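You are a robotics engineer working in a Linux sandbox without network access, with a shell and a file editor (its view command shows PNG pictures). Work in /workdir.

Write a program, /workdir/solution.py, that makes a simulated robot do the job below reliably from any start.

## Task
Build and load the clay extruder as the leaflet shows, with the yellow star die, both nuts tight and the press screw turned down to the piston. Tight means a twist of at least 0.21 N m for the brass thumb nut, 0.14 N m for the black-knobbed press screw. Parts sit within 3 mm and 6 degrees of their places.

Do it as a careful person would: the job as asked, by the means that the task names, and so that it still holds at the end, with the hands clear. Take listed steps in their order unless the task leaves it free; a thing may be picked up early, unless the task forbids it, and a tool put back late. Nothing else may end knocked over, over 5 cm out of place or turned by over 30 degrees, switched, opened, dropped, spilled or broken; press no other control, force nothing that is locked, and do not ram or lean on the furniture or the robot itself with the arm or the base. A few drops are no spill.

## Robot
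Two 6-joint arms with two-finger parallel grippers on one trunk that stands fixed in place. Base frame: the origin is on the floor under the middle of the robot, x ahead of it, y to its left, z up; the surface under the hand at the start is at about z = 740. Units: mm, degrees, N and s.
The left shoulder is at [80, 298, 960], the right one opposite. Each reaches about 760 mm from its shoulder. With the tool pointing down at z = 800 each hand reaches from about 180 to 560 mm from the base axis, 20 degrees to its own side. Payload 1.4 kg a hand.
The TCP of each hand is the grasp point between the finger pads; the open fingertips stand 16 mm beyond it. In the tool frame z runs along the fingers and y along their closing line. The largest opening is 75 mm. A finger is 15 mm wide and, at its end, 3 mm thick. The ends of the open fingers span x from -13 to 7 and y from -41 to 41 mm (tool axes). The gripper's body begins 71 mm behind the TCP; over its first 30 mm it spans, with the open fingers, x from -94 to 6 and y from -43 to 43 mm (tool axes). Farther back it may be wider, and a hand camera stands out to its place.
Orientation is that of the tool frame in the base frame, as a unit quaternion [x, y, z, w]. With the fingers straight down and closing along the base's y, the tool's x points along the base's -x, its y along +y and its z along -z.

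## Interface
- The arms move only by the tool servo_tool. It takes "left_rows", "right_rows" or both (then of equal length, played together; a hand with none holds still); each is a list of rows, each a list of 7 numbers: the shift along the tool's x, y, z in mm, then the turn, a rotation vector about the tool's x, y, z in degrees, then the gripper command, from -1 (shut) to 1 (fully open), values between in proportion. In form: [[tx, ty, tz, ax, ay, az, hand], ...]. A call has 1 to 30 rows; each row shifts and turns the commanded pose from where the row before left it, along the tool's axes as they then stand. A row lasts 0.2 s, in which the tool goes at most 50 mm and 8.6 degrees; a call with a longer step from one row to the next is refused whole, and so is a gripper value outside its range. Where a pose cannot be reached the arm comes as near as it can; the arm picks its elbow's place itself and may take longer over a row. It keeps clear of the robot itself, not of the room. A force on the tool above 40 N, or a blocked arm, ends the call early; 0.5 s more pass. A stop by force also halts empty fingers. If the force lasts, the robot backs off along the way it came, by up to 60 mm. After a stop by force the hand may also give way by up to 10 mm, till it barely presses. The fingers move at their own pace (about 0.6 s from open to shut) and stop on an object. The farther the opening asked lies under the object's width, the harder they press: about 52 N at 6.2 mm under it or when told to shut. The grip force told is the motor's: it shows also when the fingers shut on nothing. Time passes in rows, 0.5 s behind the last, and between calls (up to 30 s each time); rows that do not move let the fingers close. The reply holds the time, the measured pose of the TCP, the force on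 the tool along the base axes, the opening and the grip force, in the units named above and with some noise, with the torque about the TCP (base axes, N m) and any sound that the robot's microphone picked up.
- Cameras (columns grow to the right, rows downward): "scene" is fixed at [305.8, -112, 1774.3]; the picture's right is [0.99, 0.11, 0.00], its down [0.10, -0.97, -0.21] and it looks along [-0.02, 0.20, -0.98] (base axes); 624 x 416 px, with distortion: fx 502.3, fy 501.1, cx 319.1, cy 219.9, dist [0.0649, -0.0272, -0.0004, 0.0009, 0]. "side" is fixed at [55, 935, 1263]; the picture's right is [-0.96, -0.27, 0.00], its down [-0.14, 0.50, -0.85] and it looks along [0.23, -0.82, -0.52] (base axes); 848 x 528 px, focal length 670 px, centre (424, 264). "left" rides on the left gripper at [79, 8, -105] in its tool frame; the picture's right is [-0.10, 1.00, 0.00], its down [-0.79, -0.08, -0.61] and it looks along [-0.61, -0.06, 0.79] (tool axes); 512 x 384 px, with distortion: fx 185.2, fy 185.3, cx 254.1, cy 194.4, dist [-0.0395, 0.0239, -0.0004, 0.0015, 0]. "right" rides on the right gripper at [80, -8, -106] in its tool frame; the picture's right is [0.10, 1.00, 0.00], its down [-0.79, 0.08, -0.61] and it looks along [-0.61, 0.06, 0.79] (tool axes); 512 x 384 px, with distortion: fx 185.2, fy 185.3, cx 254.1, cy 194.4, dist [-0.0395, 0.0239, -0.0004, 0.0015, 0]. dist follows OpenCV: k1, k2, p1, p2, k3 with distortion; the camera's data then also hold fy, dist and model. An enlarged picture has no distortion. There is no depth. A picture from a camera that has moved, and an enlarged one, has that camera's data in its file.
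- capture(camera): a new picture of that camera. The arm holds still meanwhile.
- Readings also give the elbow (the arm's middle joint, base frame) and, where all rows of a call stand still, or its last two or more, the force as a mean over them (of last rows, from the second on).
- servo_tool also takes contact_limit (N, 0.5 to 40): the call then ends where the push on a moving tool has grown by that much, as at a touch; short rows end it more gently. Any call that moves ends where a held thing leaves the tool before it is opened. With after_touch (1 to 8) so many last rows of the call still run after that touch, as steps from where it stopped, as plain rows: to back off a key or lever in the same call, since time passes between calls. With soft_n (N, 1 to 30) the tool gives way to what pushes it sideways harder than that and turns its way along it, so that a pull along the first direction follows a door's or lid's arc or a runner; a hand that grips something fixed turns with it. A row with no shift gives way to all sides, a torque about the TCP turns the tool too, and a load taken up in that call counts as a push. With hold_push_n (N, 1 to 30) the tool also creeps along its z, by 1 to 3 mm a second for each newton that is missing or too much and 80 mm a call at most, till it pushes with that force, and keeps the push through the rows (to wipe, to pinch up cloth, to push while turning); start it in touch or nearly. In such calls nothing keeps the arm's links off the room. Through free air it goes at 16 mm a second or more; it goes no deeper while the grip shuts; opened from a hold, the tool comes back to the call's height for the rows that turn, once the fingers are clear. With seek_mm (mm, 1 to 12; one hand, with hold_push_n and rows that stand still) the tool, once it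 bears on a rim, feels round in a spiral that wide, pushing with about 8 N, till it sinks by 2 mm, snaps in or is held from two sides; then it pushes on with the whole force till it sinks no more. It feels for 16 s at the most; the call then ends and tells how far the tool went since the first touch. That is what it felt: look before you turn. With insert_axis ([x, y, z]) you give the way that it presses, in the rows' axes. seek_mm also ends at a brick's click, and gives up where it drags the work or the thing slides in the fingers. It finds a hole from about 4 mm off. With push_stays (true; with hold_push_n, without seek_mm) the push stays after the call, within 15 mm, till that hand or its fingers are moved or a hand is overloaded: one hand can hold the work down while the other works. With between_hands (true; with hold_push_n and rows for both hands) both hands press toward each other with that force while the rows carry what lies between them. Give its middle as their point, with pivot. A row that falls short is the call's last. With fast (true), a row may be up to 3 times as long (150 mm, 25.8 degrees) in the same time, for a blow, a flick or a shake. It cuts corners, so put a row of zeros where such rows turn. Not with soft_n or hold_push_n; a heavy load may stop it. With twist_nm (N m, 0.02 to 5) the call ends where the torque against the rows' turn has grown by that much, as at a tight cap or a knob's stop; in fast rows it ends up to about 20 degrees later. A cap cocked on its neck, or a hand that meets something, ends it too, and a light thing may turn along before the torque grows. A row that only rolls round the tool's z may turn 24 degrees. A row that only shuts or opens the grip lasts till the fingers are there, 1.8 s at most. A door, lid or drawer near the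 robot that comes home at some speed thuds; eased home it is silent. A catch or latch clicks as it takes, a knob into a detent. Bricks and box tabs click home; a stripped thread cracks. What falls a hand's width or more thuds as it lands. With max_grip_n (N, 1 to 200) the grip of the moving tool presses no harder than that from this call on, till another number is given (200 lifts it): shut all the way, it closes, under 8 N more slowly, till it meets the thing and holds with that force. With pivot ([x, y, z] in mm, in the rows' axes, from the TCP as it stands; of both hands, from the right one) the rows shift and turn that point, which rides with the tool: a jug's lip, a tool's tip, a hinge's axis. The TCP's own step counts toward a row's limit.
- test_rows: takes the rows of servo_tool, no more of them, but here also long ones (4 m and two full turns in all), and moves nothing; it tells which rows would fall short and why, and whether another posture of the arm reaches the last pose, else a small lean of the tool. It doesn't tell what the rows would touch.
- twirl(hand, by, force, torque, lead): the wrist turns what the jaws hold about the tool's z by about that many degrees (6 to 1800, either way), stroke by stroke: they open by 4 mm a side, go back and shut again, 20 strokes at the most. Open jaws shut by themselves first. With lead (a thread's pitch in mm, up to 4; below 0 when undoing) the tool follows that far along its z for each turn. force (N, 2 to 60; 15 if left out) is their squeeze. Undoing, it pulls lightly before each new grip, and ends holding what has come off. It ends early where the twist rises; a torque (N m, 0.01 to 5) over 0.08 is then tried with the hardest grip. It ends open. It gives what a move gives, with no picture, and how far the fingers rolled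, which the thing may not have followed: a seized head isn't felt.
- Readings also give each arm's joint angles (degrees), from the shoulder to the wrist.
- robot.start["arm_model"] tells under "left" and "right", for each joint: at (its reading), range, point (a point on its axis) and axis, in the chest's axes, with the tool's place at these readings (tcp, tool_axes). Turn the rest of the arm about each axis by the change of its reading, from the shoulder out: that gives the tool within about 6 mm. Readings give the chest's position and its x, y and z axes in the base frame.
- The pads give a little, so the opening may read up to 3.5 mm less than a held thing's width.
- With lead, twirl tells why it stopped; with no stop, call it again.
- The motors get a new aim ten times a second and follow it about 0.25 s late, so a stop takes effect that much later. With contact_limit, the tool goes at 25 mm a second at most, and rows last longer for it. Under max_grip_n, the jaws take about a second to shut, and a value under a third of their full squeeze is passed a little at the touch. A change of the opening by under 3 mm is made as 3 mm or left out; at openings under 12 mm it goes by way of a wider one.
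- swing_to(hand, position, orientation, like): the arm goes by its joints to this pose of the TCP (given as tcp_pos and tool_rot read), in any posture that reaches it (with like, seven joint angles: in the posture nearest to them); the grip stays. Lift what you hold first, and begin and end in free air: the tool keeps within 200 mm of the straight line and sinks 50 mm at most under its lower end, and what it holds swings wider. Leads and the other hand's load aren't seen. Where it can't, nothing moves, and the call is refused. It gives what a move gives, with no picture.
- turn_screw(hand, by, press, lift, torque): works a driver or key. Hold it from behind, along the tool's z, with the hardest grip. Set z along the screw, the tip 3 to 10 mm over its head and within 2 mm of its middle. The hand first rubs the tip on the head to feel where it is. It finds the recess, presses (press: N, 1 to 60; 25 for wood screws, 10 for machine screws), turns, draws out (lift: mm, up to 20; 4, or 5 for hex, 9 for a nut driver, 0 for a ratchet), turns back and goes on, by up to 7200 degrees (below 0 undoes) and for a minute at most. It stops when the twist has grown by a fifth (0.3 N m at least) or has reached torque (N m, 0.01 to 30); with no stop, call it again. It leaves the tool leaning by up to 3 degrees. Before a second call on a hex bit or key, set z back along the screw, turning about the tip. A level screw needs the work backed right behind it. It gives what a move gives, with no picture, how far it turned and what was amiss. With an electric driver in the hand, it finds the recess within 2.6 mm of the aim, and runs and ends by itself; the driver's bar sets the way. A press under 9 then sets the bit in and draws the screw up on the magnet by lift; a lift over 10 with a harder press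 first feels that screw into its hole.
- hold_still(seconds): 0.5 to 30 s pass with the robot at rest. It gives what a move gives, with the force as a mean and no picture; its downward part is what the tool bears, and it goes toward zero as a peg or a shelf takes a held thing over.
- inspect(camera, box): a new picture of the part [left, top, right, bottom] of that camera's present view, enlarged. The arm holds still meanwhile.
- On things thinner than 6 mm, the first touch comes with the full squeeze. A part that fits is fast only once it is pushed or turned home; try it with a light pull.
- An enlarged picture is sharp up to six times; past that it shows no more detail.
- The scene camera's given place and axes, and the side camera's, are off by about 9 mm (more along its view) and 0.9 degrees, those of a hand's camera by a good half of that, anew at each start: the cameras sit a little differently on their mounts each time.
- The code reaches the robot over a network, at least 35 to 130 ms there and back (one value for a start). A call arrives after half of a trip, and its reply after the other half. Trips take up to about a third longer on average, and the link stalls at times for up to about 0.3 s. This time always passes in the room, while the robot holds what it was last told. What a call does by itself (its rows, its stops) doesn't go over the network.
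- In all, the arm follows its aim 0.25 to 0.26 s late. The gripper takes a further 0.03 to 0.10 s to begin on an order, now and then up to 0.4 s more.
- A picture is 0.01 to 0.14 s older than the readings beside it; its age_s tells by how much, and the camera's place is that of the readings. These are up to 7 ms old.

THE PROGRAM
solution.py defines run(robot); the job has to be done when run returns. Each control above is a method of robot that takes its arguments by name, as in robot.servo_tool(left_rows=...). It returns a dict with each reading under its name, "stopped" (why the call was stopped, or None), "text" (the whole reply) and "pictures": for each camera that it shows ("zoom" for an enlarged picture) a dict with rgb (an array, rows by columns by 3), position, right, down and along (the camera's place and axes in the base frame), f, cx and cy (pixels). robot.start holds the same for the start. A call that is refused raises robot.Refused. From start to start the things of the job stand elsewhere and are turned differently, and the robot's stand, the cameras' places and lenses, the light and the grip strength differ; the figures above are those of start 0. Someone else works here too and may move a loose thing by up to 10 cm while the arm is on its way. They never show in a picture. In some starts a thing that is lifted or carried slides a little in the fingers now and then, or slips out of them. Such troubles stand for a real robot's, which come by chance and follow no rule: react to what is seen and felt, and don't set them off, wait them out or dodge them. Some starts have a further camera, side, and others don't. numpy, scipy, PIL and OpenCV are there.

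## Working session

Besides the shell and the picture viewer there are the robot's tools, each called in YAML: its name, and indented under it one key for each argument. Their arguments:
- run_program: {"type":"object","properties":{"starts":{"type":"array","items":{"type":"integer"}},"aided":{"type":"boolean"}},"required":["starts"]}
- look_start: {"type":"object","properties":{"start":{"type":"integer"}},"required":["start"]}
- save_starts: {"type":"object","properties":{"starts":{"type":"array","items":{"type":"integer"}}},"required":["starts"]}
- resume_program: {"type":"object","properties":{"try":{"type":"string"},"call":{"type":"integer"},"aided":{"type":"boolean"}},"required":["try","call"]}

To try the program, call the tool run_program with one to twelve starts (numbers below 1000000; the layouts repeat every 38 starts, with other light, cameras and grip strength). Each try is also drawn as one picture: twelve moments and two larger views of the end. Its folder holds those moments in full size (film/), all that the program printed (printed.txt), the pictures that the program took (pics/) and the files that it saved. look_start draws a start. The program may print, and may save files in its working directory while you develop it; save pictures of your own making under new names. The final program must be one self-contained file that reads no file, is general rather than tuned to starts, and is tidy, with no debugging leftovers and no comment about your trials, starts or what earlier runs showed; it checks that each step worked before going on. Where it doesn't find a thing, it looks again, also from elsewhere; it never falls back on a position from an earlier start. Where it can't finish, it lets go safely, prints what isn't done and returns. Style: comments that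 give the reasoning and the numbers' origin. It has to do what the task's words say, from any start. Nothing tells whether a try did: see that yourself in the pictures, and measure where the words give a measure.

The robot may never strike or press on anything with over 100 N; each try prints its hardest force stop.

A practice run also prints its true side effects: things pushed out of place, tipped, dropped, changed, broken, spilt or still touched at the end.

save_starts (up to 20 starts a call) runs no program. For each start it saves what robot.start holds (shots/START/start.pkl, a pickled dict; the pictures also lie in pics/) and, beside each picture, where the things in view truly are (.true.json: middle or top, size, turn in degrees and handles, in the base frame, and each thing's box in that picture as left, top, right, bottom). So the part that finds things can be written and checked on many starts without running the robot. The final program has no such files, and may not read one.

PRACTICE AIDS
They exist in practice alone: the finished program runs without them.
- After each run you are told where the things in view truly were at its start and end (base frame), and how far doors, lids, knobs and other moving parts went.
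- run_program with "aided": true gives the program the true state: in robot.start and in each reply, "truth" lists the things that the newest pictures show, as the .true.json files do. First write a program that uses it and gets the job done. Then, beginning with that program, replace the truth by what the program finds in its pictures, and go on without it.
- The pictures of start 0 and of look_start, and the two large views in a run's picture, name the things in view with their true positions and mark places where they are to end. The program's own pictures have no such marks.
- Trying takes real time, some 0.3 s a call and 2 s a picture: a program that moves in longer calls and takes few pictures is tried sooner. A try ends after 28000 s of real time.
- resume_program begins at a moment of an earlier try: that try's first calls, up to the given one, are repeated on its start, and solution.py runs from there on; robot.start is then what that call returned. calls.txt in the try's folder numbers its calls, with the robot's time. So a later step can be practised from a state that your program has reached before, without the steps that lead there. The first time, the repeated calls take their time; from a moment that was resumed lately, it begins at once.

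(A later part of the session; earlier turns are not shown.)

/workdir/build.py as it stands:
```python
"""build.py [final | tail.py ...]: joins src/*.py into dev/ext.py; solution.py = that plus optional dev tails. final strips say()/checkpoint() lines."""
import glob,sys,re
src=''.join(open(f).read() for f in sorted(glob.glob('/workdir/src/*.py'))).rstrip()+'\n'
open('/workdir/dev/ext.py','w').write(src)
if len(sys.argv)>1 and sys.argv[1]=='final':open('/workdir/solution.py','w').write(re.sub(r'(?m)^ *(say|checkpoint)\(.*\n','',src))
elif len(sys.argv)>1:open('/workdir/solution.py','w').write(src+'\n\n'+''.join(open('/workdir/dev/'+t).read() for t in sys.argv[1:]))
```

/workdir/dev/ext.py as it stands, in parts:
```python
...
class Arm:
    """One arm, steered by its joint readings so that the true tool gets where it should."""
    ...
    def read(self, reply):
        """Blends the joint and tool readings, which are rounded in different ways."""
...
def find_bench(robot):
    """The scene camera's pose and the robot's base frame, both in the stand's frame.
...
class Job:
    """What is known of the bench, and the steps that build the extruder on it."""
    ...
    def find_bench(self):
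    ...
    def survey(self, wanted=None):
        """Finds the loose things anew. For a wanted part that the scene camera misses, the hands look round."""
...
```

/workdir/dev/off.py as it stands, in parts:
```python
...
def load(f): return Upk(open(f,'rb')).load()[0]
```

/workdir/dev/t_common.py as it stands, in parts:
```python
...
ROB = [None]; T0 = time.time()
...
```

```bash
cd /workdir; cat src/70_scene.py; cat dev/t_common.py dev/t_run.py
```

```text
# ------------------------------------------------------------ the scene camera

FIXED_CAMERA = spread(9, .9)    # how far it is from its given place, by the task's figures


def top_view(view, camera, height, low, high, step):
    """The picture redrawn on a level plane; rows run along x and columns along y."""
    x, y = np.meshgrid(np.arange(low[0], high[0], step), np.arange(low[1], high[1], step), indexing="ij")
    pixels = view.project(apply(inv(camera), np.stack([x, y, 0 * x + height], -1)))
    return view.sample(view.rgb, pixels), view.shows(pixels)


def board_fits(robot, name):
    """Ways to fit the bench to a fixed camera's picture: each a score and the stand's pose in the base frame."""
    view = zoom(robot, name)
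    given = camera_place(robot.start["pictures"][name])
    height = 740 - TABLE    # the task gives the table's height
    image, shown = top_view(view, given, height, (100, -700), (900, 700), 4)
    hue, saturation, _ = cv2.split(cv2.cvtColor(image, cv2.COLOR_RGB2HSV))
    for least in (45, 25, 80):      # how strongly the wood is coloured depends on the light
        wood = ((hue > 6) & (hue < 23) & (saturation > least) & shown).astype(np.uint8)
        wood = cv2.morphologyEx(wood, cv2.MORPH_OPEN, np.ones((7, 7)))
        outlines = cv2.findContours(wood, cv2.RETR_EXTERNAL, cv2.CHAIN_APPROX_SIMPLE)[0]
        for outline in sorted(outlines, key=cv2.contourArea)[-1:]:
            corners = cv2.boxPoints(cv2.minAreaRect(outline))[:, ::-1] * 4 + (100, -700)
            across, along = sorted((corners[1] - corners[0], corners[2] - corners[1]), key=norm)
            middle = shift(*corners.mean(0), height) @ Rz(np.degrees(np.arctan2(*across[::-1])))
            unseen = BOARD.high[1] - norm(along) / 2    # either end may lie outside the picture
            for y, flip in product((0, unseen, -unseen) if abs(unseen) > 8 else (0,), (0, 180)):
                stand = middle @ shift(y=y) @ Rz(flip) @ shift(-BOARD.middle[0])
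                sight = Sight([view], inv(stand) @ given, FIXED_CAMERA, [])
                found = sight.find(BENCH, np.eye(4), spread(8, 12, 5, .1, .1, 1), wide=True)
                stand = stand @ found.pose
                # The whole bench has some 440 edge points; a few fit anywhere.
                yield found.score * min(found.count / 300, 1), shift(*stand[:2, 3], height) @ Rz(heading(stand))


def find_bench(robot):
    """The scene camera's pose and the robot's base frame, both in the stand's frame.

    A true fit scores about 0.7; with the board end for end, up to 0.6.
    """
    fits = []
    for name in ("scene", "side", "scene"):
        if name in robot.start["pictures"] and not any(score > .62 for score, _ in fits):
            fits += board_fits(robot, name)
    for stand in best(fits, 1):
        camera = inv(stand) @ camera_place(robot.start["pictures"]["scene"])
        found = Sight([zoom(robot, "scene")], camera, 2 * FIXED_CAMERA, []).find_camera(wide=True)
        say('SCENE', found.score, [round(float(score), 2) for score, _ in fits])
        if found.score > .35:
            return found.pose, inv(stand)
    raise Setback("the stand is not in view")


def within(colours, ranges):
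    return np.any([((colours > low) & (colours < high)).all(-1) for low, high in ranges], 0)


class Survey:
    """The bench as the scene camera shows it in enlarged tiles, joined into one top view."""

    LOW, HIGH, STEP, LEVEL = np.array([-225, -555]), np.array([320, 555]), 1.5, 8
    WOOD = (.19, -.27, 0)       # the board's colour in white light

    def __init__(self, views, camera, stand):
        self.views, self.camera, self.stand = views, camera, stand
        drawn = [top_view(v, camera, self.LEVEL, self.LOW, self.HIGH, self.STEP) for v in views]
        whole, self.shown = drawn[0]
        self.image, glare = whole.astype(np.float32), whole.max(2) > 250
        for tile, shown in drawn[1:]:       # each tile has its own exposure
            if shown.any():
                self.image[shown] = tile[shown] * np.median((whole[shown, 1] + 1.) / (tile[shown, 1] + 1.))
                glare[shown] = tile[shown].max(1) > 250
        cells = np.indices(self.shown.shape).transpose(1, 2, 0)
        self.points = np.dstack([self.LOW + self.STEP * cells, np.full(self.shown.shape, self.LEVEL)])
        self.board = ((self.points > BOARD.low) & (self.points < BOARD.high))[..., :2].all(-1)
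        # A colour is the logarithms of red over green, of blue over green and of the brightness.
        logs = np.log(self.image + 8)
        colours = np.dstack([logs[..., ::2] - logs[..., 1:2], logs.max(2)])
        self.colours = colours - np.median(colours[self.board & self.shown], 0) + self.WOOD
        self.colours[glare, 2] = 1
        self.spots = self.find_rings() + self.find_darkest() + self.find_dark_blobs()

    def mask(self, colour):
        return within(self.colours, colour) & self.shown

    def blobs(self, mask, least):
        """The outlines of those patches of the mask that are at least so long."""
        mask = cv2.morphologyEx(mask.astype(np.uint8), cv2.MORPH_OPEN, np.ones((3, 3)))
        outlines = cv2.findContours(mask, cv2.RETR_EXTERNAL, cv2.CHAIN_APPROX_NONE)[0]
        return [self.points[o[:, 0, 1], o[:, 0, 0]] for o in sorted(outlines, key=cv2.contourArea, reverse=True)
                if min(cv2.minAreaRect(o)[1]) * self.STEP > 20 and max(cv2.minAreaRect(o)[1]) * self.STEP > least]

    def find_rings(self):
        """Places that are ringed by an outline of a part's size."""
        tone = np.sqrt(cv2.GaussianBlur(self.image, (0, 0), .7) + 10)
        gx, gy = (cv2.Sobel(tone, cv2.CV_32F, *d) / 4 for d in ((1, 0), (0, 1)))
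        share = self.shown / ((gx * gx + gy * gy).sum(2) + .6)
        even, odd = (gx * gx - gy * gy).sum(2) * share, 2 * (gx * gy).sum(2) * share
        v, u = np.mgrid[-26:27, -26:27]
        angle, ringed = 2 * np.arctan2(v, u), 0
        for radius in (8, 14, 19, 25):
            ring = np.exp(-.5 * ((np.hypot(u, v) * self.STEP - radius) / 3) ** 2)
            ring /= ring.sum()
            ringed = np.maximum(ringed, cv2.filter2D(even, -1, ring * np.cos(angle))
                                + cv2.filter2D(odd, -1, ring * np.sin(angle)))
        peaks = (ringed == cv2.dilate(ringed, np.ones((15, 15)))) & (ringed > .24) & self.shown
        return list(self.points[peaks])

    def find_darkest(self):
        """The middles of the darkest patches that are as wide as the knob's edge."""
        dark = np.where(self.mask(DULL), -self.colours[..., 2], 0).astype(np.float32)
        dark = cv2.GaussianBlur(cv2.morphologyEx(dark, cv2.MORPH_OPEN, np.ones((6, 6))), (0, 0), 4)
        dark -= .5 * cv2.GaussianBlur(dark, (0, 0), 16)
        peaks = (dark == cv2.dilate(dark, np.ones((21, 21)))) & (dark > .2) & self.mask(BLACK)
        return list(self.points[peaks][np.argsort(-dark[peaks])[:8]])

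    def find_dark_blobs(self):
        """The middles of grey patches up to 50 mm wide that are darker than all round them."""
        light = cv2.GaussianBlur(np.log(self.image.max(2) + 8), (0, 0), 1)
        dark = cv2.morphologyEx(light, cv2.MORPH_BLACKHAT, cv2.getStructuringElement(cv2.MORPH_ELLIPSE, (35, 35)))
        dark = cv2.GaussianBlur(dark * self.mask(DULL), (0, 0), 5)
        return list(self.points[(dark == cv2.dilate(dark, np.ones((21, 21)))) & (dark > .25)])

    def along_sight(self, points, height):
        eye = self.camera[:3, 3]
        return eye + (points - eye) * (eye[2] - height) / (eye[2] - points[..., 2:])

    def claim(self, thing):
        """Drops the spots that a known thing accounts for. On the stand's plate a part may lie."""
        lowest = 20 if thing is self.stand else TABLE
        heights = np.arange(lowest, apply(thing.place, thing.shape.corners)[:, 2].max() + 3, 3)[:, None]
        self.spots = [s for s in self.spots if thing.distance(self.along_sight(s, heights)).min() > 1]

    def share(self, colour, points):
        """How many of the points show that colour."""
        cells = np.round((self.along_sight(points, self.LEVEL)[:, :2] - self.LOW) / self.STEP).astype(int)
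        return within(self.colours[tuple(np.clip(cells, 0, np.array(self.shown.shape) - 1).T)], colour).mean()

    def sight(self, spot, hiders=()):
        seen = apply(inv(self.camera), spot)
        view = min(self.views[1:], key=lambda v: (abs(v.project(seen) - v.size / 2) - v.size / 2).max() / v.f)
        return Sight([view], self.camera, spread(.1, .02), hiders)

    def find_part(self, kind, colour, spots, lies, hiders, others, doubts=lambda spot: 0):
        """The likeliest fit of a part that lies in one of these ways, or None.
        A fit counts for less each time that a hand has found nothing there."""
        fits = []
        for spot in spots:
            if self.share(colour, spot + kind.disc) > .2:
                found = locate(self.sight(spot, hiders), kind, spot, lies, self.stand)
                inside = apply(found.pose, kind.inside)
                if self.share(colour, inside) > .4 and all((t.distance(inside) < 0).mean() < .1 for t in others):
                    fits.append(found._replace(score=found.score * .78 ** doubts(Part(kind, found.pose).middle)))
        # At a picture's border, a few edge points may fit anything.
        return max((found for found in fits if evidence(found) > 8), key=evidence, default=None)

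    def find_parts(self, kinds, hiders, doubts):
        """Most parts stand upright and are found at once. The rest are sought at spots that seemed
        accounted for, then in any colour since glare may bleach them, and last in any position."""
        parts, left, all_spots = [], sorted(kinds, key=lambda kind: -kind.shape.reach), self.spots
        for thing in hiders:
            self.claim(thing)
        for free, enough in (("", .55), ("spot", .6), ("colour", .6), ("position", .4), ("position, colour", .5),
                             ("spot", .45), ("position", .33)):
            # The screw comes after the piston, which would pass for its knob. Upright, it is as glossy.
            for kind in [k for k in left if k is not SCREW or enough < .55]:
                colour = DULL if kind is SCREW and "position" not in free else kind.colour
                found = self.find_part(kind, ANY if "colour" in free else colour,
                                       all_spots if "spot" in free else self.spots,
                                       [T for T in kind.lies if lean(T) < 1 or "position" in free],
                                       hiders, hiders + parts, doubts)
                if found and found.score > enough:
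                    parts.append(Part(kind, found.pose))
                    self.claim(parts[-1])
                    left.remove(kind)
        return parts

    def find_pale_dies(self, hiders):
        """Dies that are left over when the parts have been found; glare has hidden their colour."""
        dies = []
        while (found := self.find_part(DIE, ANY, self.spots, [np.eye(4)], hiders, hiders + dies)) and found.score > .6:
            dies.append(Thing(DIE.shape, found.pose))
        return dies

    def find_clutter(self):
        """The leaflet, the dies of other colours, and a box round each heap of cloth."""
        clutter = []
        for points in self.blobs(self.mask([((-9, -9, -9), (9, -.16, 9))]) & ~self.board, 80):
            half, middle = np.ptp(points, axis=0)[:2] / 2, (points.min(0) + points.max(0))[:2] / 2
            clutter.append(Thing(Shape(Box(*half + 8, TABLE, 120)).rectangle(*half / 2, 0), shift(*middle)))
        for points in self.blobs(self.mask([((-9, -9, -.5), (-.17, 0, 9)), ((-9, .09, -.5), (-.07, 9, 9))]), 35):
            clutter.append(Thing(DIE.shape, shift(*points.mean(0)[:2])))
        for points in self.blobs(self.mask([((-.2, -.2, -.1), (.2, .2, 9))]) & ~self.board, 250)[:1]:
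            foot = points[points[:, 0] < points[:, 0].min() + 80]
            guess = shift(foot[:, 0].min() + 20, foot[:, 1].min() / 2 + foot[:, 1].max() / 2, TABLE) @ LEAFLET_LEAN
            sight = Sight(self.views[:1], self.camera, spread(.1, .02), [])
            cov = carried(spread(15, 20, .5, .1, .5, 6), inv(LEAFLET_LEAN))
            clutter.append(Thing(LEAFLET, sight.find(LEAFLET, guess, cov, wide=True).pose))
        return clutter

# ======================================================= dev helpers
SEEN = set()
import re, pickle, time, os, sys, json, traceback
cv2.setNumThreads(1)
np.set_printoptions(precision=2, suppress=True, linewidth=200)
class Counted:
    def __init__(s, robot, n=0): s.r = robot; s.start = robot.start; s.n = n; s.t = 0; s.last = robot.start; s.Refused = robot.Refused; s.truth = robot.start.get('truth')
    def __getattr__(s, k):
        f = getattr(s.r, k)
        def g(**a):
            out = f(**a); s.n += 1; s.t = out.get('time_s', s.t); s.last = out; s.truth = out.get('truth', s.truth)
            if 'sound' in out['text'].lower() or 'hear' in out['text'].lower(): say('SOUND', [l for l in out['text'].split('\n') if 'sound' in l.lower() or 'hear' in l.lower()])
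            for l in out['text'].split('\n'):
                key = re.sub(r'[-\d., ]+', '', l)
                if key not in SEEN and s.n > 20 and ':' not in l[:22] or re.search('short|reach|limit|posture', l): say('   TEXT', l[:200])
                SEEN.add(key)
            return out
        return g
ROB = [None]; T0 = time.time()
LOG = open('log.txt', 'w') if os.path.basename(os.getcwd())[:1].isdigit() else sys.stdout
def say(*a):
    r = ROB[0]
    print(f'[{r.n} {r.t:.0f}s {time.time() - T0:.0f}r]' if r else '', *[round(float(x), 2) if isinstance(x, float) else x for x in a], file=LOG, flush=True)
NFIT = [0]
_find = Sight.find
def overlay(sight, shape, T, but, text, guess=None):
    ims = []
    for v in sight.views:
        im = v.rgb[..., ::-1].copy()
        for X, col in ((guess, (255, 0, 255)), (T, (0, 255, 0))):
            if X is None: continue
            C = inv(sight.camera) @ X
            for u in v.project(apply(C, sight.visible(shape, C, but)[::1 if X is T else 3, :3])):
                if abs(u).max() < 5000: cv2.circle(im, tuple(np.round(u * 8).astype(int)), 7, col, -1, cv2.LINE_AA, 3)
        ims.append(im)
    im = np.hstack(ims[-2:]); cv2.putText(im, text, (4, 18), 0, .6, (0, 255, 255), 2)
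    return im
SAVEFITS = [True]
def find_dbg(self, shape, guess, cov, but=None, wide=False):
    f = _find(self, shape, guess, cov, but, wide)
    if ROB[0] and SAVEFITS[0]:
        os.makedirs('fits', exist_ok=True); NFIT[0] += 1
        name = 'bench' if shape is BENCH else 'stand' if shape is STAND else next((k.name.split()[-1] for k in globals().values() if isinstance(k, Kind) and k.shape is shape), 'other')
        cv2.imwrite(f'fits/{ROB[0].n:04d}_{NFIT[0]}_{name}.jpg', overlay(self, shape, f.pose, but, f'{ROB[0].n} {name} {f.score:.2f} n{f.count}', guess))
        if name not in ('bench',): pickle.dump(dict(n=ROB[0].n, nv=len(self.views), camera=self.camera, doubt=self.doubt, guess=guess, cov=cov, hid=[(h.shape.solids and [(type(s).__name__, vars(s)) for s in h.shape.solids], h.place) for h in self.hiders if h is not but], fit=tuple(f), name=name, views=[(cv2.imencode('.png', v.rgb)[1], v.f, v.centre) for v in self.views[-1:]]), open(f'fits/{ROB[0].n:04d}_{NFIT[0]}_{name}.pkl', 'wb'))
    return f
Sight.find = find_dbg
_learn = Calibration.learn
def learn_dbg(self, q, trail, camera, information):
    if ROB[0]: say('  cam miss', untwist(inv(self.camera(q, trail)[0] @ inv(self.mount)) @ camera @ inv(self.mount)))
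    _learn(self, q, trail, camera, information)
Calibration.learn = learn_dbg
class Pk(pickle.Pickler):
    def persistent_id(s, o):
        if isinstance(o, Counted): return 'robot'
        if isinstance(o, (Kind, Shape, Thing)):
            for k, v in globals().items():
                if v is o: return k
                if isinstance(v, (Kind, Thing)) and v.shape is o: return k + '.shape'
        if isinstance(o, type) and globals().get(o.__name__) is o: return o.__name__
class Upk(pickle.Unpickler):
    def persistent_load(s, k): return ROB[0] if k == 'robot' else eval(k)
def checkpoint(job, tag):
    with open(f'ck_{ROB[0].n}.pkl', 'wb') as f: Pk(f).dump((job, ROB[0].n, ROB[0].start))
    say('CHECKPOINT', tag)
def restore(robot):
    """resume: dev/resume.txt names the checkpoint file"""
    ROB[0] = Counted(robot)
    if robot.start.get('time_s', 1) == 0: return None
    job, n, start = Upk(open(open('/workdir/dev/resume.txt').read().strip(), 'rb')).load()
    ROB[0].n = n; ROB[0].start = start
    return job

def dump(L):
    """saves the sights of a seek, with the truth, for offline tests"""
    job = L['self']; ss = [dict(views=[(cv2.imencode('.png', v.rgb)[1], v.f, v.centre) for v in s.views], camera=s.camera, doubt=s.doubt, hiders=s.hiders) for s in L['sights']]
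    with open(f'seek_{ROB[0].n}.pkl', 'wb') as f: Pk(f).dump((dict(job=job, sights=ss, spots=L['spots'], kind=L['kind'], fits=[tuple(f) for f in L['fits']], truth=ROB[0].truth), ROB[0].n, None))
    return ''
NAMES = {'tile': TILE, 'holder': HOLDER, 'star': DIE, 'barrel': BARREL, 'slug': SLUG, 'piston': PISTON, 'spacer': SPACER, 'yoke': YOKE, 'nut': NUT, 'screw': SCREW}
_Survey = Survey.__init__
def sv_init(self, views, camera, stand):
    if ROB[0]: pickle.dump(dict(views=[(cv2.imencode('.png', v.rgb)[1], v.f, v.centre) for v in views], camera=camera, stand=stand.place), open(f'sv_{ROB[0].n}.pkl', 'wb'))
    _Survey(self, views, camera, stand)
Survey.__init__ = sv_init
_locate = locate
def locate(sight, kind, spot, lies, stand, on_top=True, **k):
    if on_top:
        keep, SAVEFITS[0] = SAVEFITS[0], False
        try: return _locate(sight, kind, spot, lies, stand, on_top, **k)
        finally: SAVEFITS[0] = keep
    return _locate(sight, kind, spot, lies, stand, on_top, **k)
_carry = Job.carry_out
LAST = 12
def carry(self, number, step):
    if number <= getattr(self, 'done', 0): return True
    if number > LAST: return False
    ok = _carry(self, number, step)
    if ok: self.done = number; checkpoint(self, step.kind.name)
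    return ok
Job.carry_out = carry
_run = run
def run(robot):
    job = restore(robot); robot = ROB[0]
    if job is not None:
        Job.__new__ = lambda cls, *a: job; Job.__init__ = lambda s, r: None; Job.prepare = lambda s: None
    try: _run(robot)
    except Exception: say(traceback.format_exc()); print('CRASH')
    say('END')
```

```bash
cd /workdir; cat src/30_vision.py; cat > dev/replay_sv.py <<'E'
"""replay_sv.py RUNDIR: runs find_bench + the first survey offline on the saved zoom pictures."""
import sys, json, glob, time, resource, faulthandler, os
faulthandler.enable(); faulthandler.dump_traceback_later(400)
exec(open('/workdir/dev/ext.py').read())
np.set_printoptions(precision=2, suppress=True, linewidth=200)
def say(*a): print(f'[{time.process_time():.0f}s {resource.getrusage(0).ru_maxrss//1024}MB]', *a, flush=True)
run_dir = sys.argv[1]
def pic(base):
    d = json.load(open(base + '.json')); d['rgb'] = cv2.imread(base + '.png')[..., ::-1].copy(); return d
class Fake:
    def __init__(s):
        s.start = dict(pictures={os.path.basename(f)[4:-5]: pic(f[:-5]) for f in glob.glob(run_dir + '/pics/000_*.json')})
        s.files = sorted(glob.glob(run_dir + '/pics/*_zoom.json'))
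    def inspect(s, camera, box):
        f = s.files.pop(0); say('inspect', camera, np.round(box), f[-13:]); return dict(pictures=dict(zoom=pic(f[:-5])))
job = Job.__new__(Job); job.robot = Fake(); job.arms = []
job.loose, job.built, job.clutter, job.doubted = [], [], [], []
job.find_bench(); job.survey(); say('done')
E
timeout 500 python3 dev/replay_sv.py runs/056_start311 2>&1 | tail -40
```

```text
# --------------------------------------------------------------- edge fitting

Fit = namedtuple("Fit", "pose cov score count")


class View:
    """One picture and its lens."""

    def __init__(self, picture):
        self.rgb = np.ascontiguousarray(np.asarray(picture["rgb"])[..., :3])
        self.size = np.array(self.rgb.shape[1::-1])
        self.f = float(picture["f"])
        self.centre = np.array([picture["cx"], picture["cy"]]) - .5   # pixel middles are whole here
        # The root evens out the contrast between dark and bright regions.
        self.tone = np.sqrt(cv2.GaussianBlur(self.rgb.astype(np.float32), (0, 0), .8) + 10)
        self.maps, self.place = {}, camera_place(picture)

    def project(self, points):
        return points[..., :2] / np.maximum(points[..., 2:], 1) * self.f + self.centre

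    def shows(self, pixels):
        inside = (pixels > 2) & (pixels < self.size - 3)
        return inside[..., 0] & inside[..., 1]

    def sample(self, image, pixels):
        flat = pixels.reshape(len(pixels), -1, 2).astype(np.float32)
        values = cv2.remap(image, flat, None, cv2.INTER_LINEAR, borderMode=cv2.BORDER_REPLICATE)
        return values.reshape(*pixels.shape[:-1], -1)

    def edge_maps(self, blur):
        """For eight directions, how clear an edge runs near each pixel (0 to 1)."""
        if blur not in self.maps:
            image = cv2.GaussianBlur(self.tone, (0, 0), blur / 2)
            gx, gy = (cv2.Sobel(image, cv2.CV_32F, *d) / 4 for d in ((1, 0), (0, 1)))
            xx, xy, yy = (cv2.transform(g, np.ones((1, 3))) for g in (gx * gx, gx * gy, gy * gy))
            maps = []
            for a in np.arange(8) * np.pi / 4:
                excess = (xx - yy) * float(np.cos(a)) + xy * float(2 * np.sin(a))
                clear = np.maximum(excess, 0)
                clear /= clear + (xx + yy - excess) / 2 + 1 / blur
                maps.append(cv2.GaussianBlur(clear, (0, 0), blur * .7))
            self.maps[blur] = np.array(maps)
        return self.maps[blur]

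    def rate(self, poses, edges, blur):
        """How well the edges meet those of the picture, for each of many poses."""
        axes = poses[:, :3, :3].transpose(0, 2, 1)
        points = edges[:, :3] @ axes + poses[:, None, :3, 3]
        pixels = self.project(points)
        ways = self.project(points + .1 * edges[:, 3:6] @ axes) - pixels
        across = np.round(np.arctan2(ways[..., 0], -ways[..., 1]) * 8 / np.pi).astype(int) % 8
        at = np.clip(np.round(pixels).astype(int), 0, self.size - 1)
        values = np.where(self.shows(pixels), self.edge_maps(blur)[across, at[..., 1], at[..., 0]], .1)
        return values @ edges[:, 6] / edges[:, 6].sum()

    def steps(self, T, edges, reach):
        """The steps of colour across each edge point: their offsets (px), how clear
        they are, and how the point's own offset changes with a twist of T."""
        points, ways = apply(T, edges[:, :3]), edges[:, 3:6] @ T[:3, :3].T
        pixels = self.project(points)
        along = self.project(points + .1 * ways) - pixels
        along /= norm(along)[:, None] + 1e-12
        across = np.c_[-along[:, 1], along[:, 0]]
        offsets = np.arange(-reach - 1., reach + 2)
        grid = (pixels[:, None, None] + offsets[:, None, None] * across[:, None, None]
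                + np.array([-1.5, 0, 1.5])[:, None] * along[:, None, None])
        colours = self.sample(self.tone, grid).mean(2)
        slope = norm(colours[:, 2:] - colours[:, :-2])
        before, here, after = slope[:, :-2], slope[:, 1:-1], slope[:, 2:]
        peak = (here >= before) & (here > after)
        between = peak * (before - after) / np.minimum(2 * (before - 2 * here + after), -1e-6)
        depth = points[:, 2:]
        pull = self.f / depth * np.c_[across, -(across * points[:, :2] / depth).sum(1)] @ T[:3, :3]
        jacobian = np.c_[pull, np.radians(np.cross(edges[:, :3], pull))]
        return offsets[2:-2] + between, peak * here ** 2 / (here ** 2 + 1), jacobian


class Sight:
    """Pictures from one place of a camera, and the things that may stand in the way.

    Poses of shapes are in the camera's frame in visible, search and fit.
    """

    def __init__(self, views, camera, doubt, hiders):
        self.views, self.camera, self.doubt, self.hiders = views, camera, doubt, hiders

    def visible(self, shape, T, but=None):
        edges = shape.edges(inv(T)[:3, 3])
        points = apply(T, edges[:, :3])
        keep = (points[:, 2] > 20) & np.any([v.shows(v.project(points)) for v in self.views], 0)
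        world = inv(self.camera)
        others = [(h.shape, world @ h.place) for h in self.hiders if h is not but]
        for other, at in [(shape, T)] + others:
            rays = points[keep] / norm(points[keep])[:, None]
            if (norm(np.cross(rays, apply(at, other.middle))) < other.reach).any():
                local = inv(at)
                keep[keep] = ~other.hides(apply(local, points[keep]), local[:3, 3])
        return edges[keep]

    def rate(self, shape, places, blur):
        """How well the shape fits at each of many places (stand's frame), seen with a blur in mm."""
        view, poses = self.views[0], inv(self.camera) @ places
        edges = np.random.default_rng(0).permutation(self.visible(shape, poses[0]))[:70]
        if len(edges) < 8:
            return np.full(len(places), .1)
        return view.rate(poses, edges, int(np.clip(blur * view.f / poses[0, 2, 3], 2, 10)))

    def search(self, shape, guess, cov, but=None, tries=1500):
        """The merit and pose of the best of many random poses about the guess, narrowed down in rounds."""
        view, random = self.views[0], np.random.default_rng(0)
        edges = self.visible(shape, guess, but)
        edges = random.permutation(edges[view.shows(view.project(apply(guess, edges[:, :3])))])[:140]
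        if len(edges) < 8:
            return 0, guess
        root = np.linalg.cholesky(cov)
        draws = np.vstack([np.zeros(6), random.normal(size=(tries, 6))])
        for blur, scatter in ((5, .3), (3, .15), (2, .07), (2, 0)):
            merit = view.rate(guess @ twist(draws @ root.T), edges, blur) - .002 * norm(draws) ** 2
            best = draws[np.argsort(-merit)[:tries // 50]]
            draws = np.repeat(best, 25, 0)
            draws = np.vstack([best, draws + scatter * random.normal(size=draws.shape)])
        return merit.max(), guess @ twist(root @ best[0])

    def fit(self, shape, guess, cov, start=None, but=None, widths=(4, 2.5, 1.5, 1, 1)):
        """Draws the shape's edges onto the nearest steps of colour, ever more choosily.

        The score is the share of the edge points that end on a clear step.
        """
        T, prior = guess if start is None else start, np.linalg.inv(cov)
        for width in widths:
            edges = self.visible(shape, T, but)
            shown = [edges[v.shows(v.project(apply(T, edges[:, :3])))] for v in self.views]
            weight = np.vstack(shown)[:, 6]
            if len(weight) < 8:
                return Fit(guess, cov, 0, 0)
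            found = [v.steps(T, e, int(3 * width + 2)) for v, e in zip(self.views, shown) if len(e)]
            offsets, clear, jacobian = (np.vstack(part) for part in zip(*found))
            gone, step = untwist(inv(guess) @ T), np.zeros(6)
            for _ in range(4):
                miss = offsets - (jacobian @ step)[:, None]
                share = clear * np.exp(-.5 * (miss / width) ** 2)
                total = share.sum(1)
                trust = weight * total / (total + .25) / (2 * width) ** 2
                information = jacobian.T @ (jacobian * trust[:, None]) + prior
                pull = jacobian.T @ (trust * (share * miss).sum(1) / (total + 1e-9))
                step += np.linalg.solve(information, pull - prior @ (gone + step))
            T = T @ twist(step)
        return Fit(T, np.linalg.inv(information), weight @ share.max(1) / weight.sum(), weight.sum())

    def find(self, shape, guess, cov, but=None, wide=False):
        """Fits a shape in the stand's frame; cov is the doubt about the guess in its own axes.

        Blur makes a thing look some tenths of a mm too large or small, so that part
        of its seeming distance is taken for an illusion and removed again.
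        """
        guess = inv(self.camera) @ guess
        cov = cov + carried(self.doubt, inv(guess))
        ray = np.r_[shape.middle - inv(guess)[:3, 3], 0, 0, 0] * .35 / shape.reach
        loose = cov + np.outer(ray, ray)
        fits = [self.fit(shape, guess, loose, guess, but)]
        if wide:
            start = self.search(shape, guess, loose, but)[1]
            fits += [self.fit(shape, guess, loose, start, but, widths) for widths in ((4, 2.5, 1.5, 1), (1.5, 1, 1))]
        best = max(fits, key=lambda found: found.score)
        moved = cov @ np.linalg.solve(loose, untwist(inv(guess) @ best.pose))
        return best._replace(pose=self.camera @ guess @ twist(moved))

    def greenish(self, points):
        """Whether a third of these points (stand's frame) show at least a fifth less red than green."""
        view = self.views[0]
        red, green, _ = view.sample(view.rgb, view.project(apply(inv(self.camera), points))).T
        return (red < .8 * green).mean() > 1 / 3

    def find_camera(self, wide=False):
        """Fits the bench, before anything is touched, and so tells where the camera truly is."""
        found = self.find(BENCH, np.eye(4), spread(.01, .001), wide=wide)
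        camera = inv(found.pose) @ self.camera
        return found._replace(pose=camera, cov=carried(found.cov, inv(camera)))


def camera_place(picture):
    """Where the robot believes the camera to be, in its base frame."""
    axes = np.array([picture["right"], picture["down"], picture["along"]], float).T
    return pose(Rotation.from_matrix(axes).as_matrix(), picture["position"])


def zoom(robot, name, points=None, margin=1.15):
    """A picture without distortion of these points (camera's frame), or of the whole view."""
    lens = robot.start["pictures"][name]
    size = np.array(np.shape(lens["rgb"])[1::-1])
    low, high = np.zeros(2), size
    if points is not None:
        pixels = points[:, :2] / np.maximum(points[:, 2:], 20) * lens["f"] + [lens["cx"], lens["cy"]]
        low, high = np.clip(pixels.min(0), 0, size), np.clip(pixels.max(0), 0, size)
        half = size / 2 * np.clip(margin * ((high - low) / size).max(), 1 / 6, 1)
        middle = np.clip((low + high) / 2, half, size - half)
        low, high = middle - half, middle + half
    box = [int(round(v)) for v in (*low, *high)]
    return View(robot.inspect(camera=name, box=box)["pictures"]["zoom"])

[1s 90MB] inspect scene [  0   0 624 416] 004_zoom.json
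[2s 154MB] inspect scene [  0   0 624 416] 005_zoom.json
[3s 155MB] SCENE 0.710071933847716 [0.24, 0.71, 0.29, 0.71, 0.24, 0.71, 0.24, 0.71, 0.29, 0.71, 0.25, 0.71, 0.24, 0.71]
[3s 155MB] inspect scene [  0   0 624 416] 006_zoom.json
[3s 155MB] inspect scene [336   0 501 110] 007_zoom.json
[3s 155MB] inspect scene [269   0 400  87] 008_zoom.json
[3s 155MB] inspect scene [287  54 481 183] 009_zoom.json
[3s 155MB] inspect scene [202  16 396 146] 010_zoom.json
[3s 155MB] inspect scene [251 129 445 258] 011_zoom.json
[3s 155MB] inspect scene [166  91 359 220] 012_zoom.json
[3s 155MB] inspect scene [212 206 411 339] 013_zoom.json
[3s 155MB] inspect scene [128 167 324 297] 014_zoom.json
[3s 155MB] inspect scene [175 284 373 416] 015_zoom.json
[3s 155MB] inspect scene [ 88 245 289 379] 016_zoom.json
[3s 196MB]   scene stand 0.7000250258050414 1366.3999999999999 [ 0.02 -0.14 -0.01 -0.01  0.01 -0.04]
[19s 445MB] SURVEY [('die holder', array([-135.,  257.,    0.]), 1), ('yoke', array([ -80., -221.,    0.]), 0), ('barrel', array([-13., 176.,   0.]), 0), ('spacer', array([ 55., 230.,   0.]), 0), ('spacer', array([ 55., 160.,   0.]), 0), ('white tile', array([-140.,   85.,    0.]), 0), ('yellow star die', array([-145.,  -75.,    0.]), 0), ('piston', array([ 83., 337.,   0.]), 1), ('thumb nut', array([-145., -241.,    0.]), 0), ('thumb nut', array([  12., -321.,    0.]), 0), ('press screw', array([  96., -178.,    3.]), 73), ('clay slug', array([-146.,  402.,    7.]), 90)] 3
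[20s 445MB] done
```

```bash
cd /workdir; python3 - <<'E'
import cv2,numpy as np
d='runs/056_start310/pics/'
n=[148,161,163,164,165,184,186,187,188,203,215]
ims=[]
for k in n:
    im=cv2.resize(cv2.imread(d+f'{k:03d}_zoom.png'),(420,315)); cv2.putText(im,str(k),(4,20),0,.7,(0,255,255),2); ims.append(im)
ims.append(cv2.resize(cv2.imread('runs/056_start310/film/'+sorted(__import__('os').listdir('runs/056_start310/film'))[-1]),(420,315)))
cv2.imwrite('/tmp/m.png',np.vstack([np.hstack(ims[i:i+4]) for i in (0,4,8)]))
E
```

```text
(no output)
```

View /tmp/m.png

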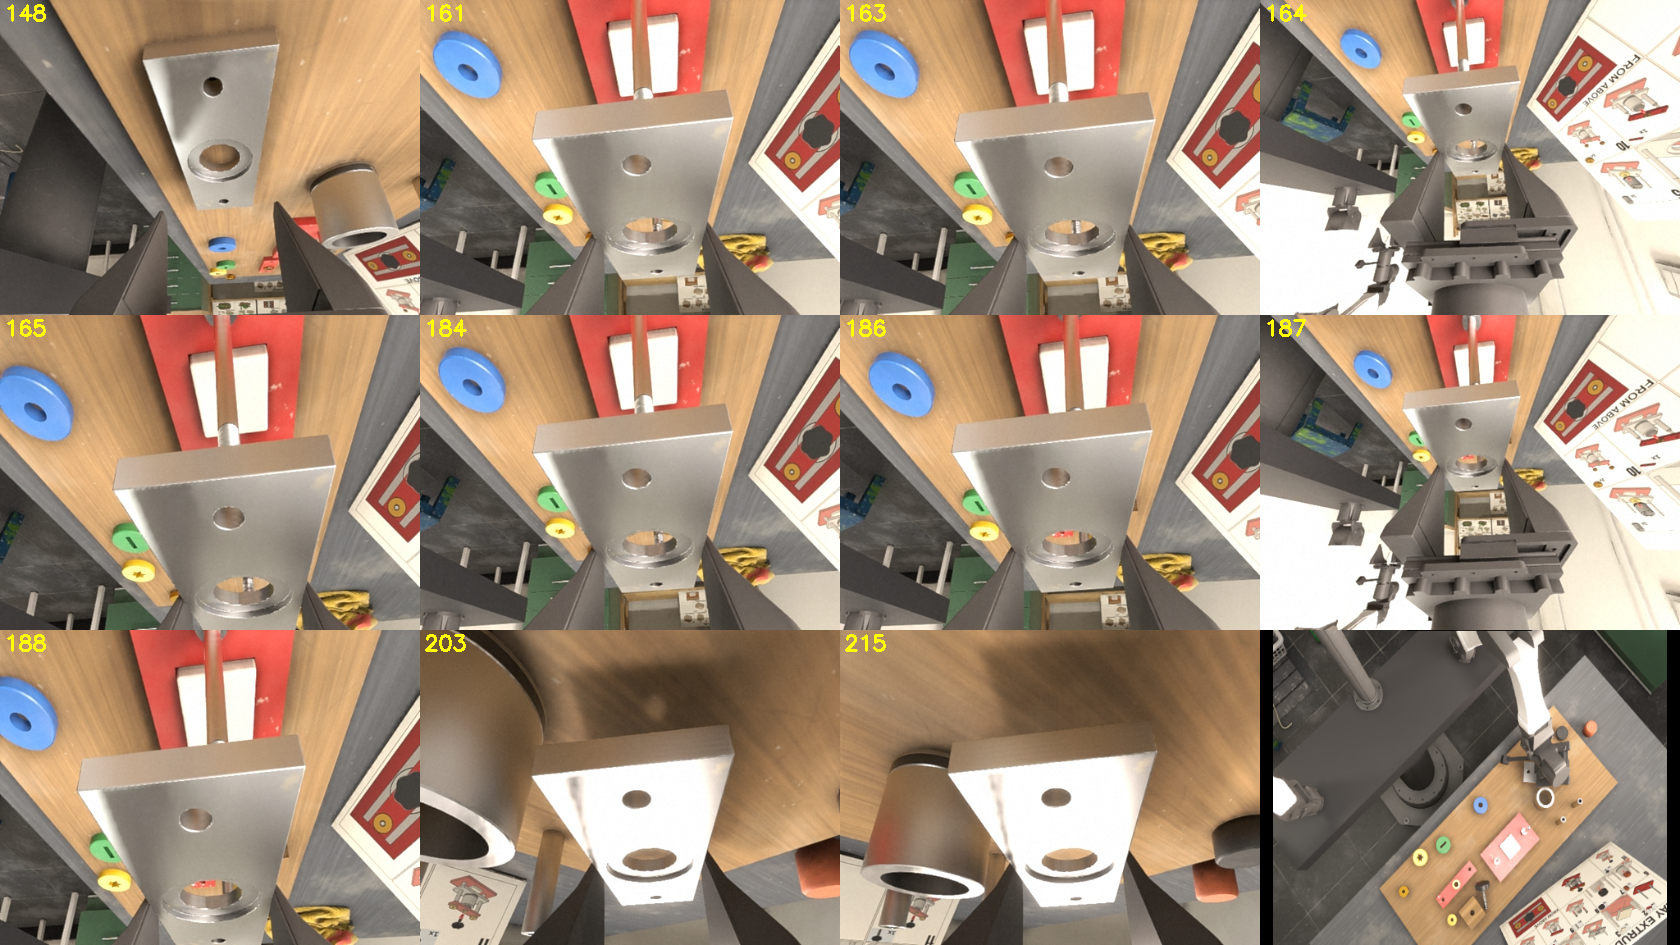

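```bash
cd /workdir; cat > dev/t_x.py <<'E'

LAST = 2
_send = Arm.send
def send(self, commands, **options):
    try: return _send(self, commands, **options)
    finally:
        r = ROB[0]
        if r.n > 120:
            tr = [(t['name'].split()[-1], t.get('middle'), t.get('turn', t.get('turned'))) for t in (r.truth or []) if 'holder' in t['name']] if isinstance(r.truth, list) else str(r.truth)[:300]
            say('      SEND', len(commands), 'q', self.q, 'trail', self.trail, 'F', np.array(self.reply['ft_force']), 'elbow', self.reply['elbow'], 'j', self.reply['joint angles'], tr, '|', [l[:150] for l in r.last['text'].split('\n') if ':' not in l[:22]])
Arm.send = send
E
python3 build.py t_common.py t_run.py t_x.py
```

```text
(no output)
```

run_program:
  starts: [310]
  aided: true

```text
start 310: the program ran to its end; ended at 205 s after 160 calls; force stops 0; side effects: none; picture: runs/057_start310/film.png
truly, at the start (base frame, mm): white catch tile middle [393.0, 155.0, 758.0], turned -90.0 degrees; silver die holder middle [398.0, 290.0, 758.0], turned -90.0 degrees; yellow star die middle [364.0, -161.0, 758.0], turned 172.0 degrees; aluminium barrel middle [509.0, 237.0, 782.0], turned 134.0 degrees; terracotta clay slug middle [470.0, 486.0, 760.0], turned -173.0 degrees; black piston middle [418.0, 407.0, 764.0], turned -117.0 degrees; steel spacer tube middle [588.0, 230.0, 789.0], turned -90.0 degrees; steel spacer tube middle [588.0, 300.0, 789.0], turned -90.0 degrees; red yoke middle [493.0, -121.0, 759.0], turned -89.0 degrees; brass thumb nut middle [397.0, -255.0, 759.0], turned -17.0 degrees; brass thumb nut middle [551.0, -189.0, 759.0], turned 10.0 degrees; black-knobbed press screw middle [570.0, -80.0, 767.0],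 turned -25.0 degrees; blue coil die middle [388.0, 75.0, 758.0], turned -90.0 degrees; extruder parts board middle [488.0, 70.0, 761.0], turned -90.0 degrees; red extruder stand middle [533.0, 70.0, 827.0], turned -90.0 degrees; green strip die middle [388.0, -85.0, 758.0], turned -90.0 degrees
truly, at the end (base frame, mm): white catch tile middle [533.0, 70.0, 767.0], turned -90.0 degrees; silver die holder middle [532.0, 70.0, 800.0], turned -90.0 degrees; yellow star die middle [364.0, -161.0, 758.0], turned 172.0 degrees; aluminium barrel middle [509.0, 237.0, 782.0], turned 134.0 degrees; terracotta clay slug middle [470.0, 486.0, 760.0], turned -173.0 degrees; black piston middle [418.0, 407.0, 764.0], turned -117.0 degrees; steel spacer tube middle [588.0, 230.0, 789.0], turned -90.0 degrees; steel spacer tube middle [588.0, 300.0, 789.0], turned -90.0 degrees; red yoke middle [493.0, -121.0, 759.0], turned -89.0 degrees; brass thumb nut middle [397.0, -255.0, 759.0], turned -17.0 degrees; brass thumb nut middle [551.0, -189.0, 759.0], turned 10.0 degrees; black-knobbed press screw middle [573.0, -76.0, 767.0], turned 20.0 degrees
Not done: yellow star die, barrel, clay slug, piston, spacer, spacer, yoke, thumb nut, thumb nut, press screw
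```

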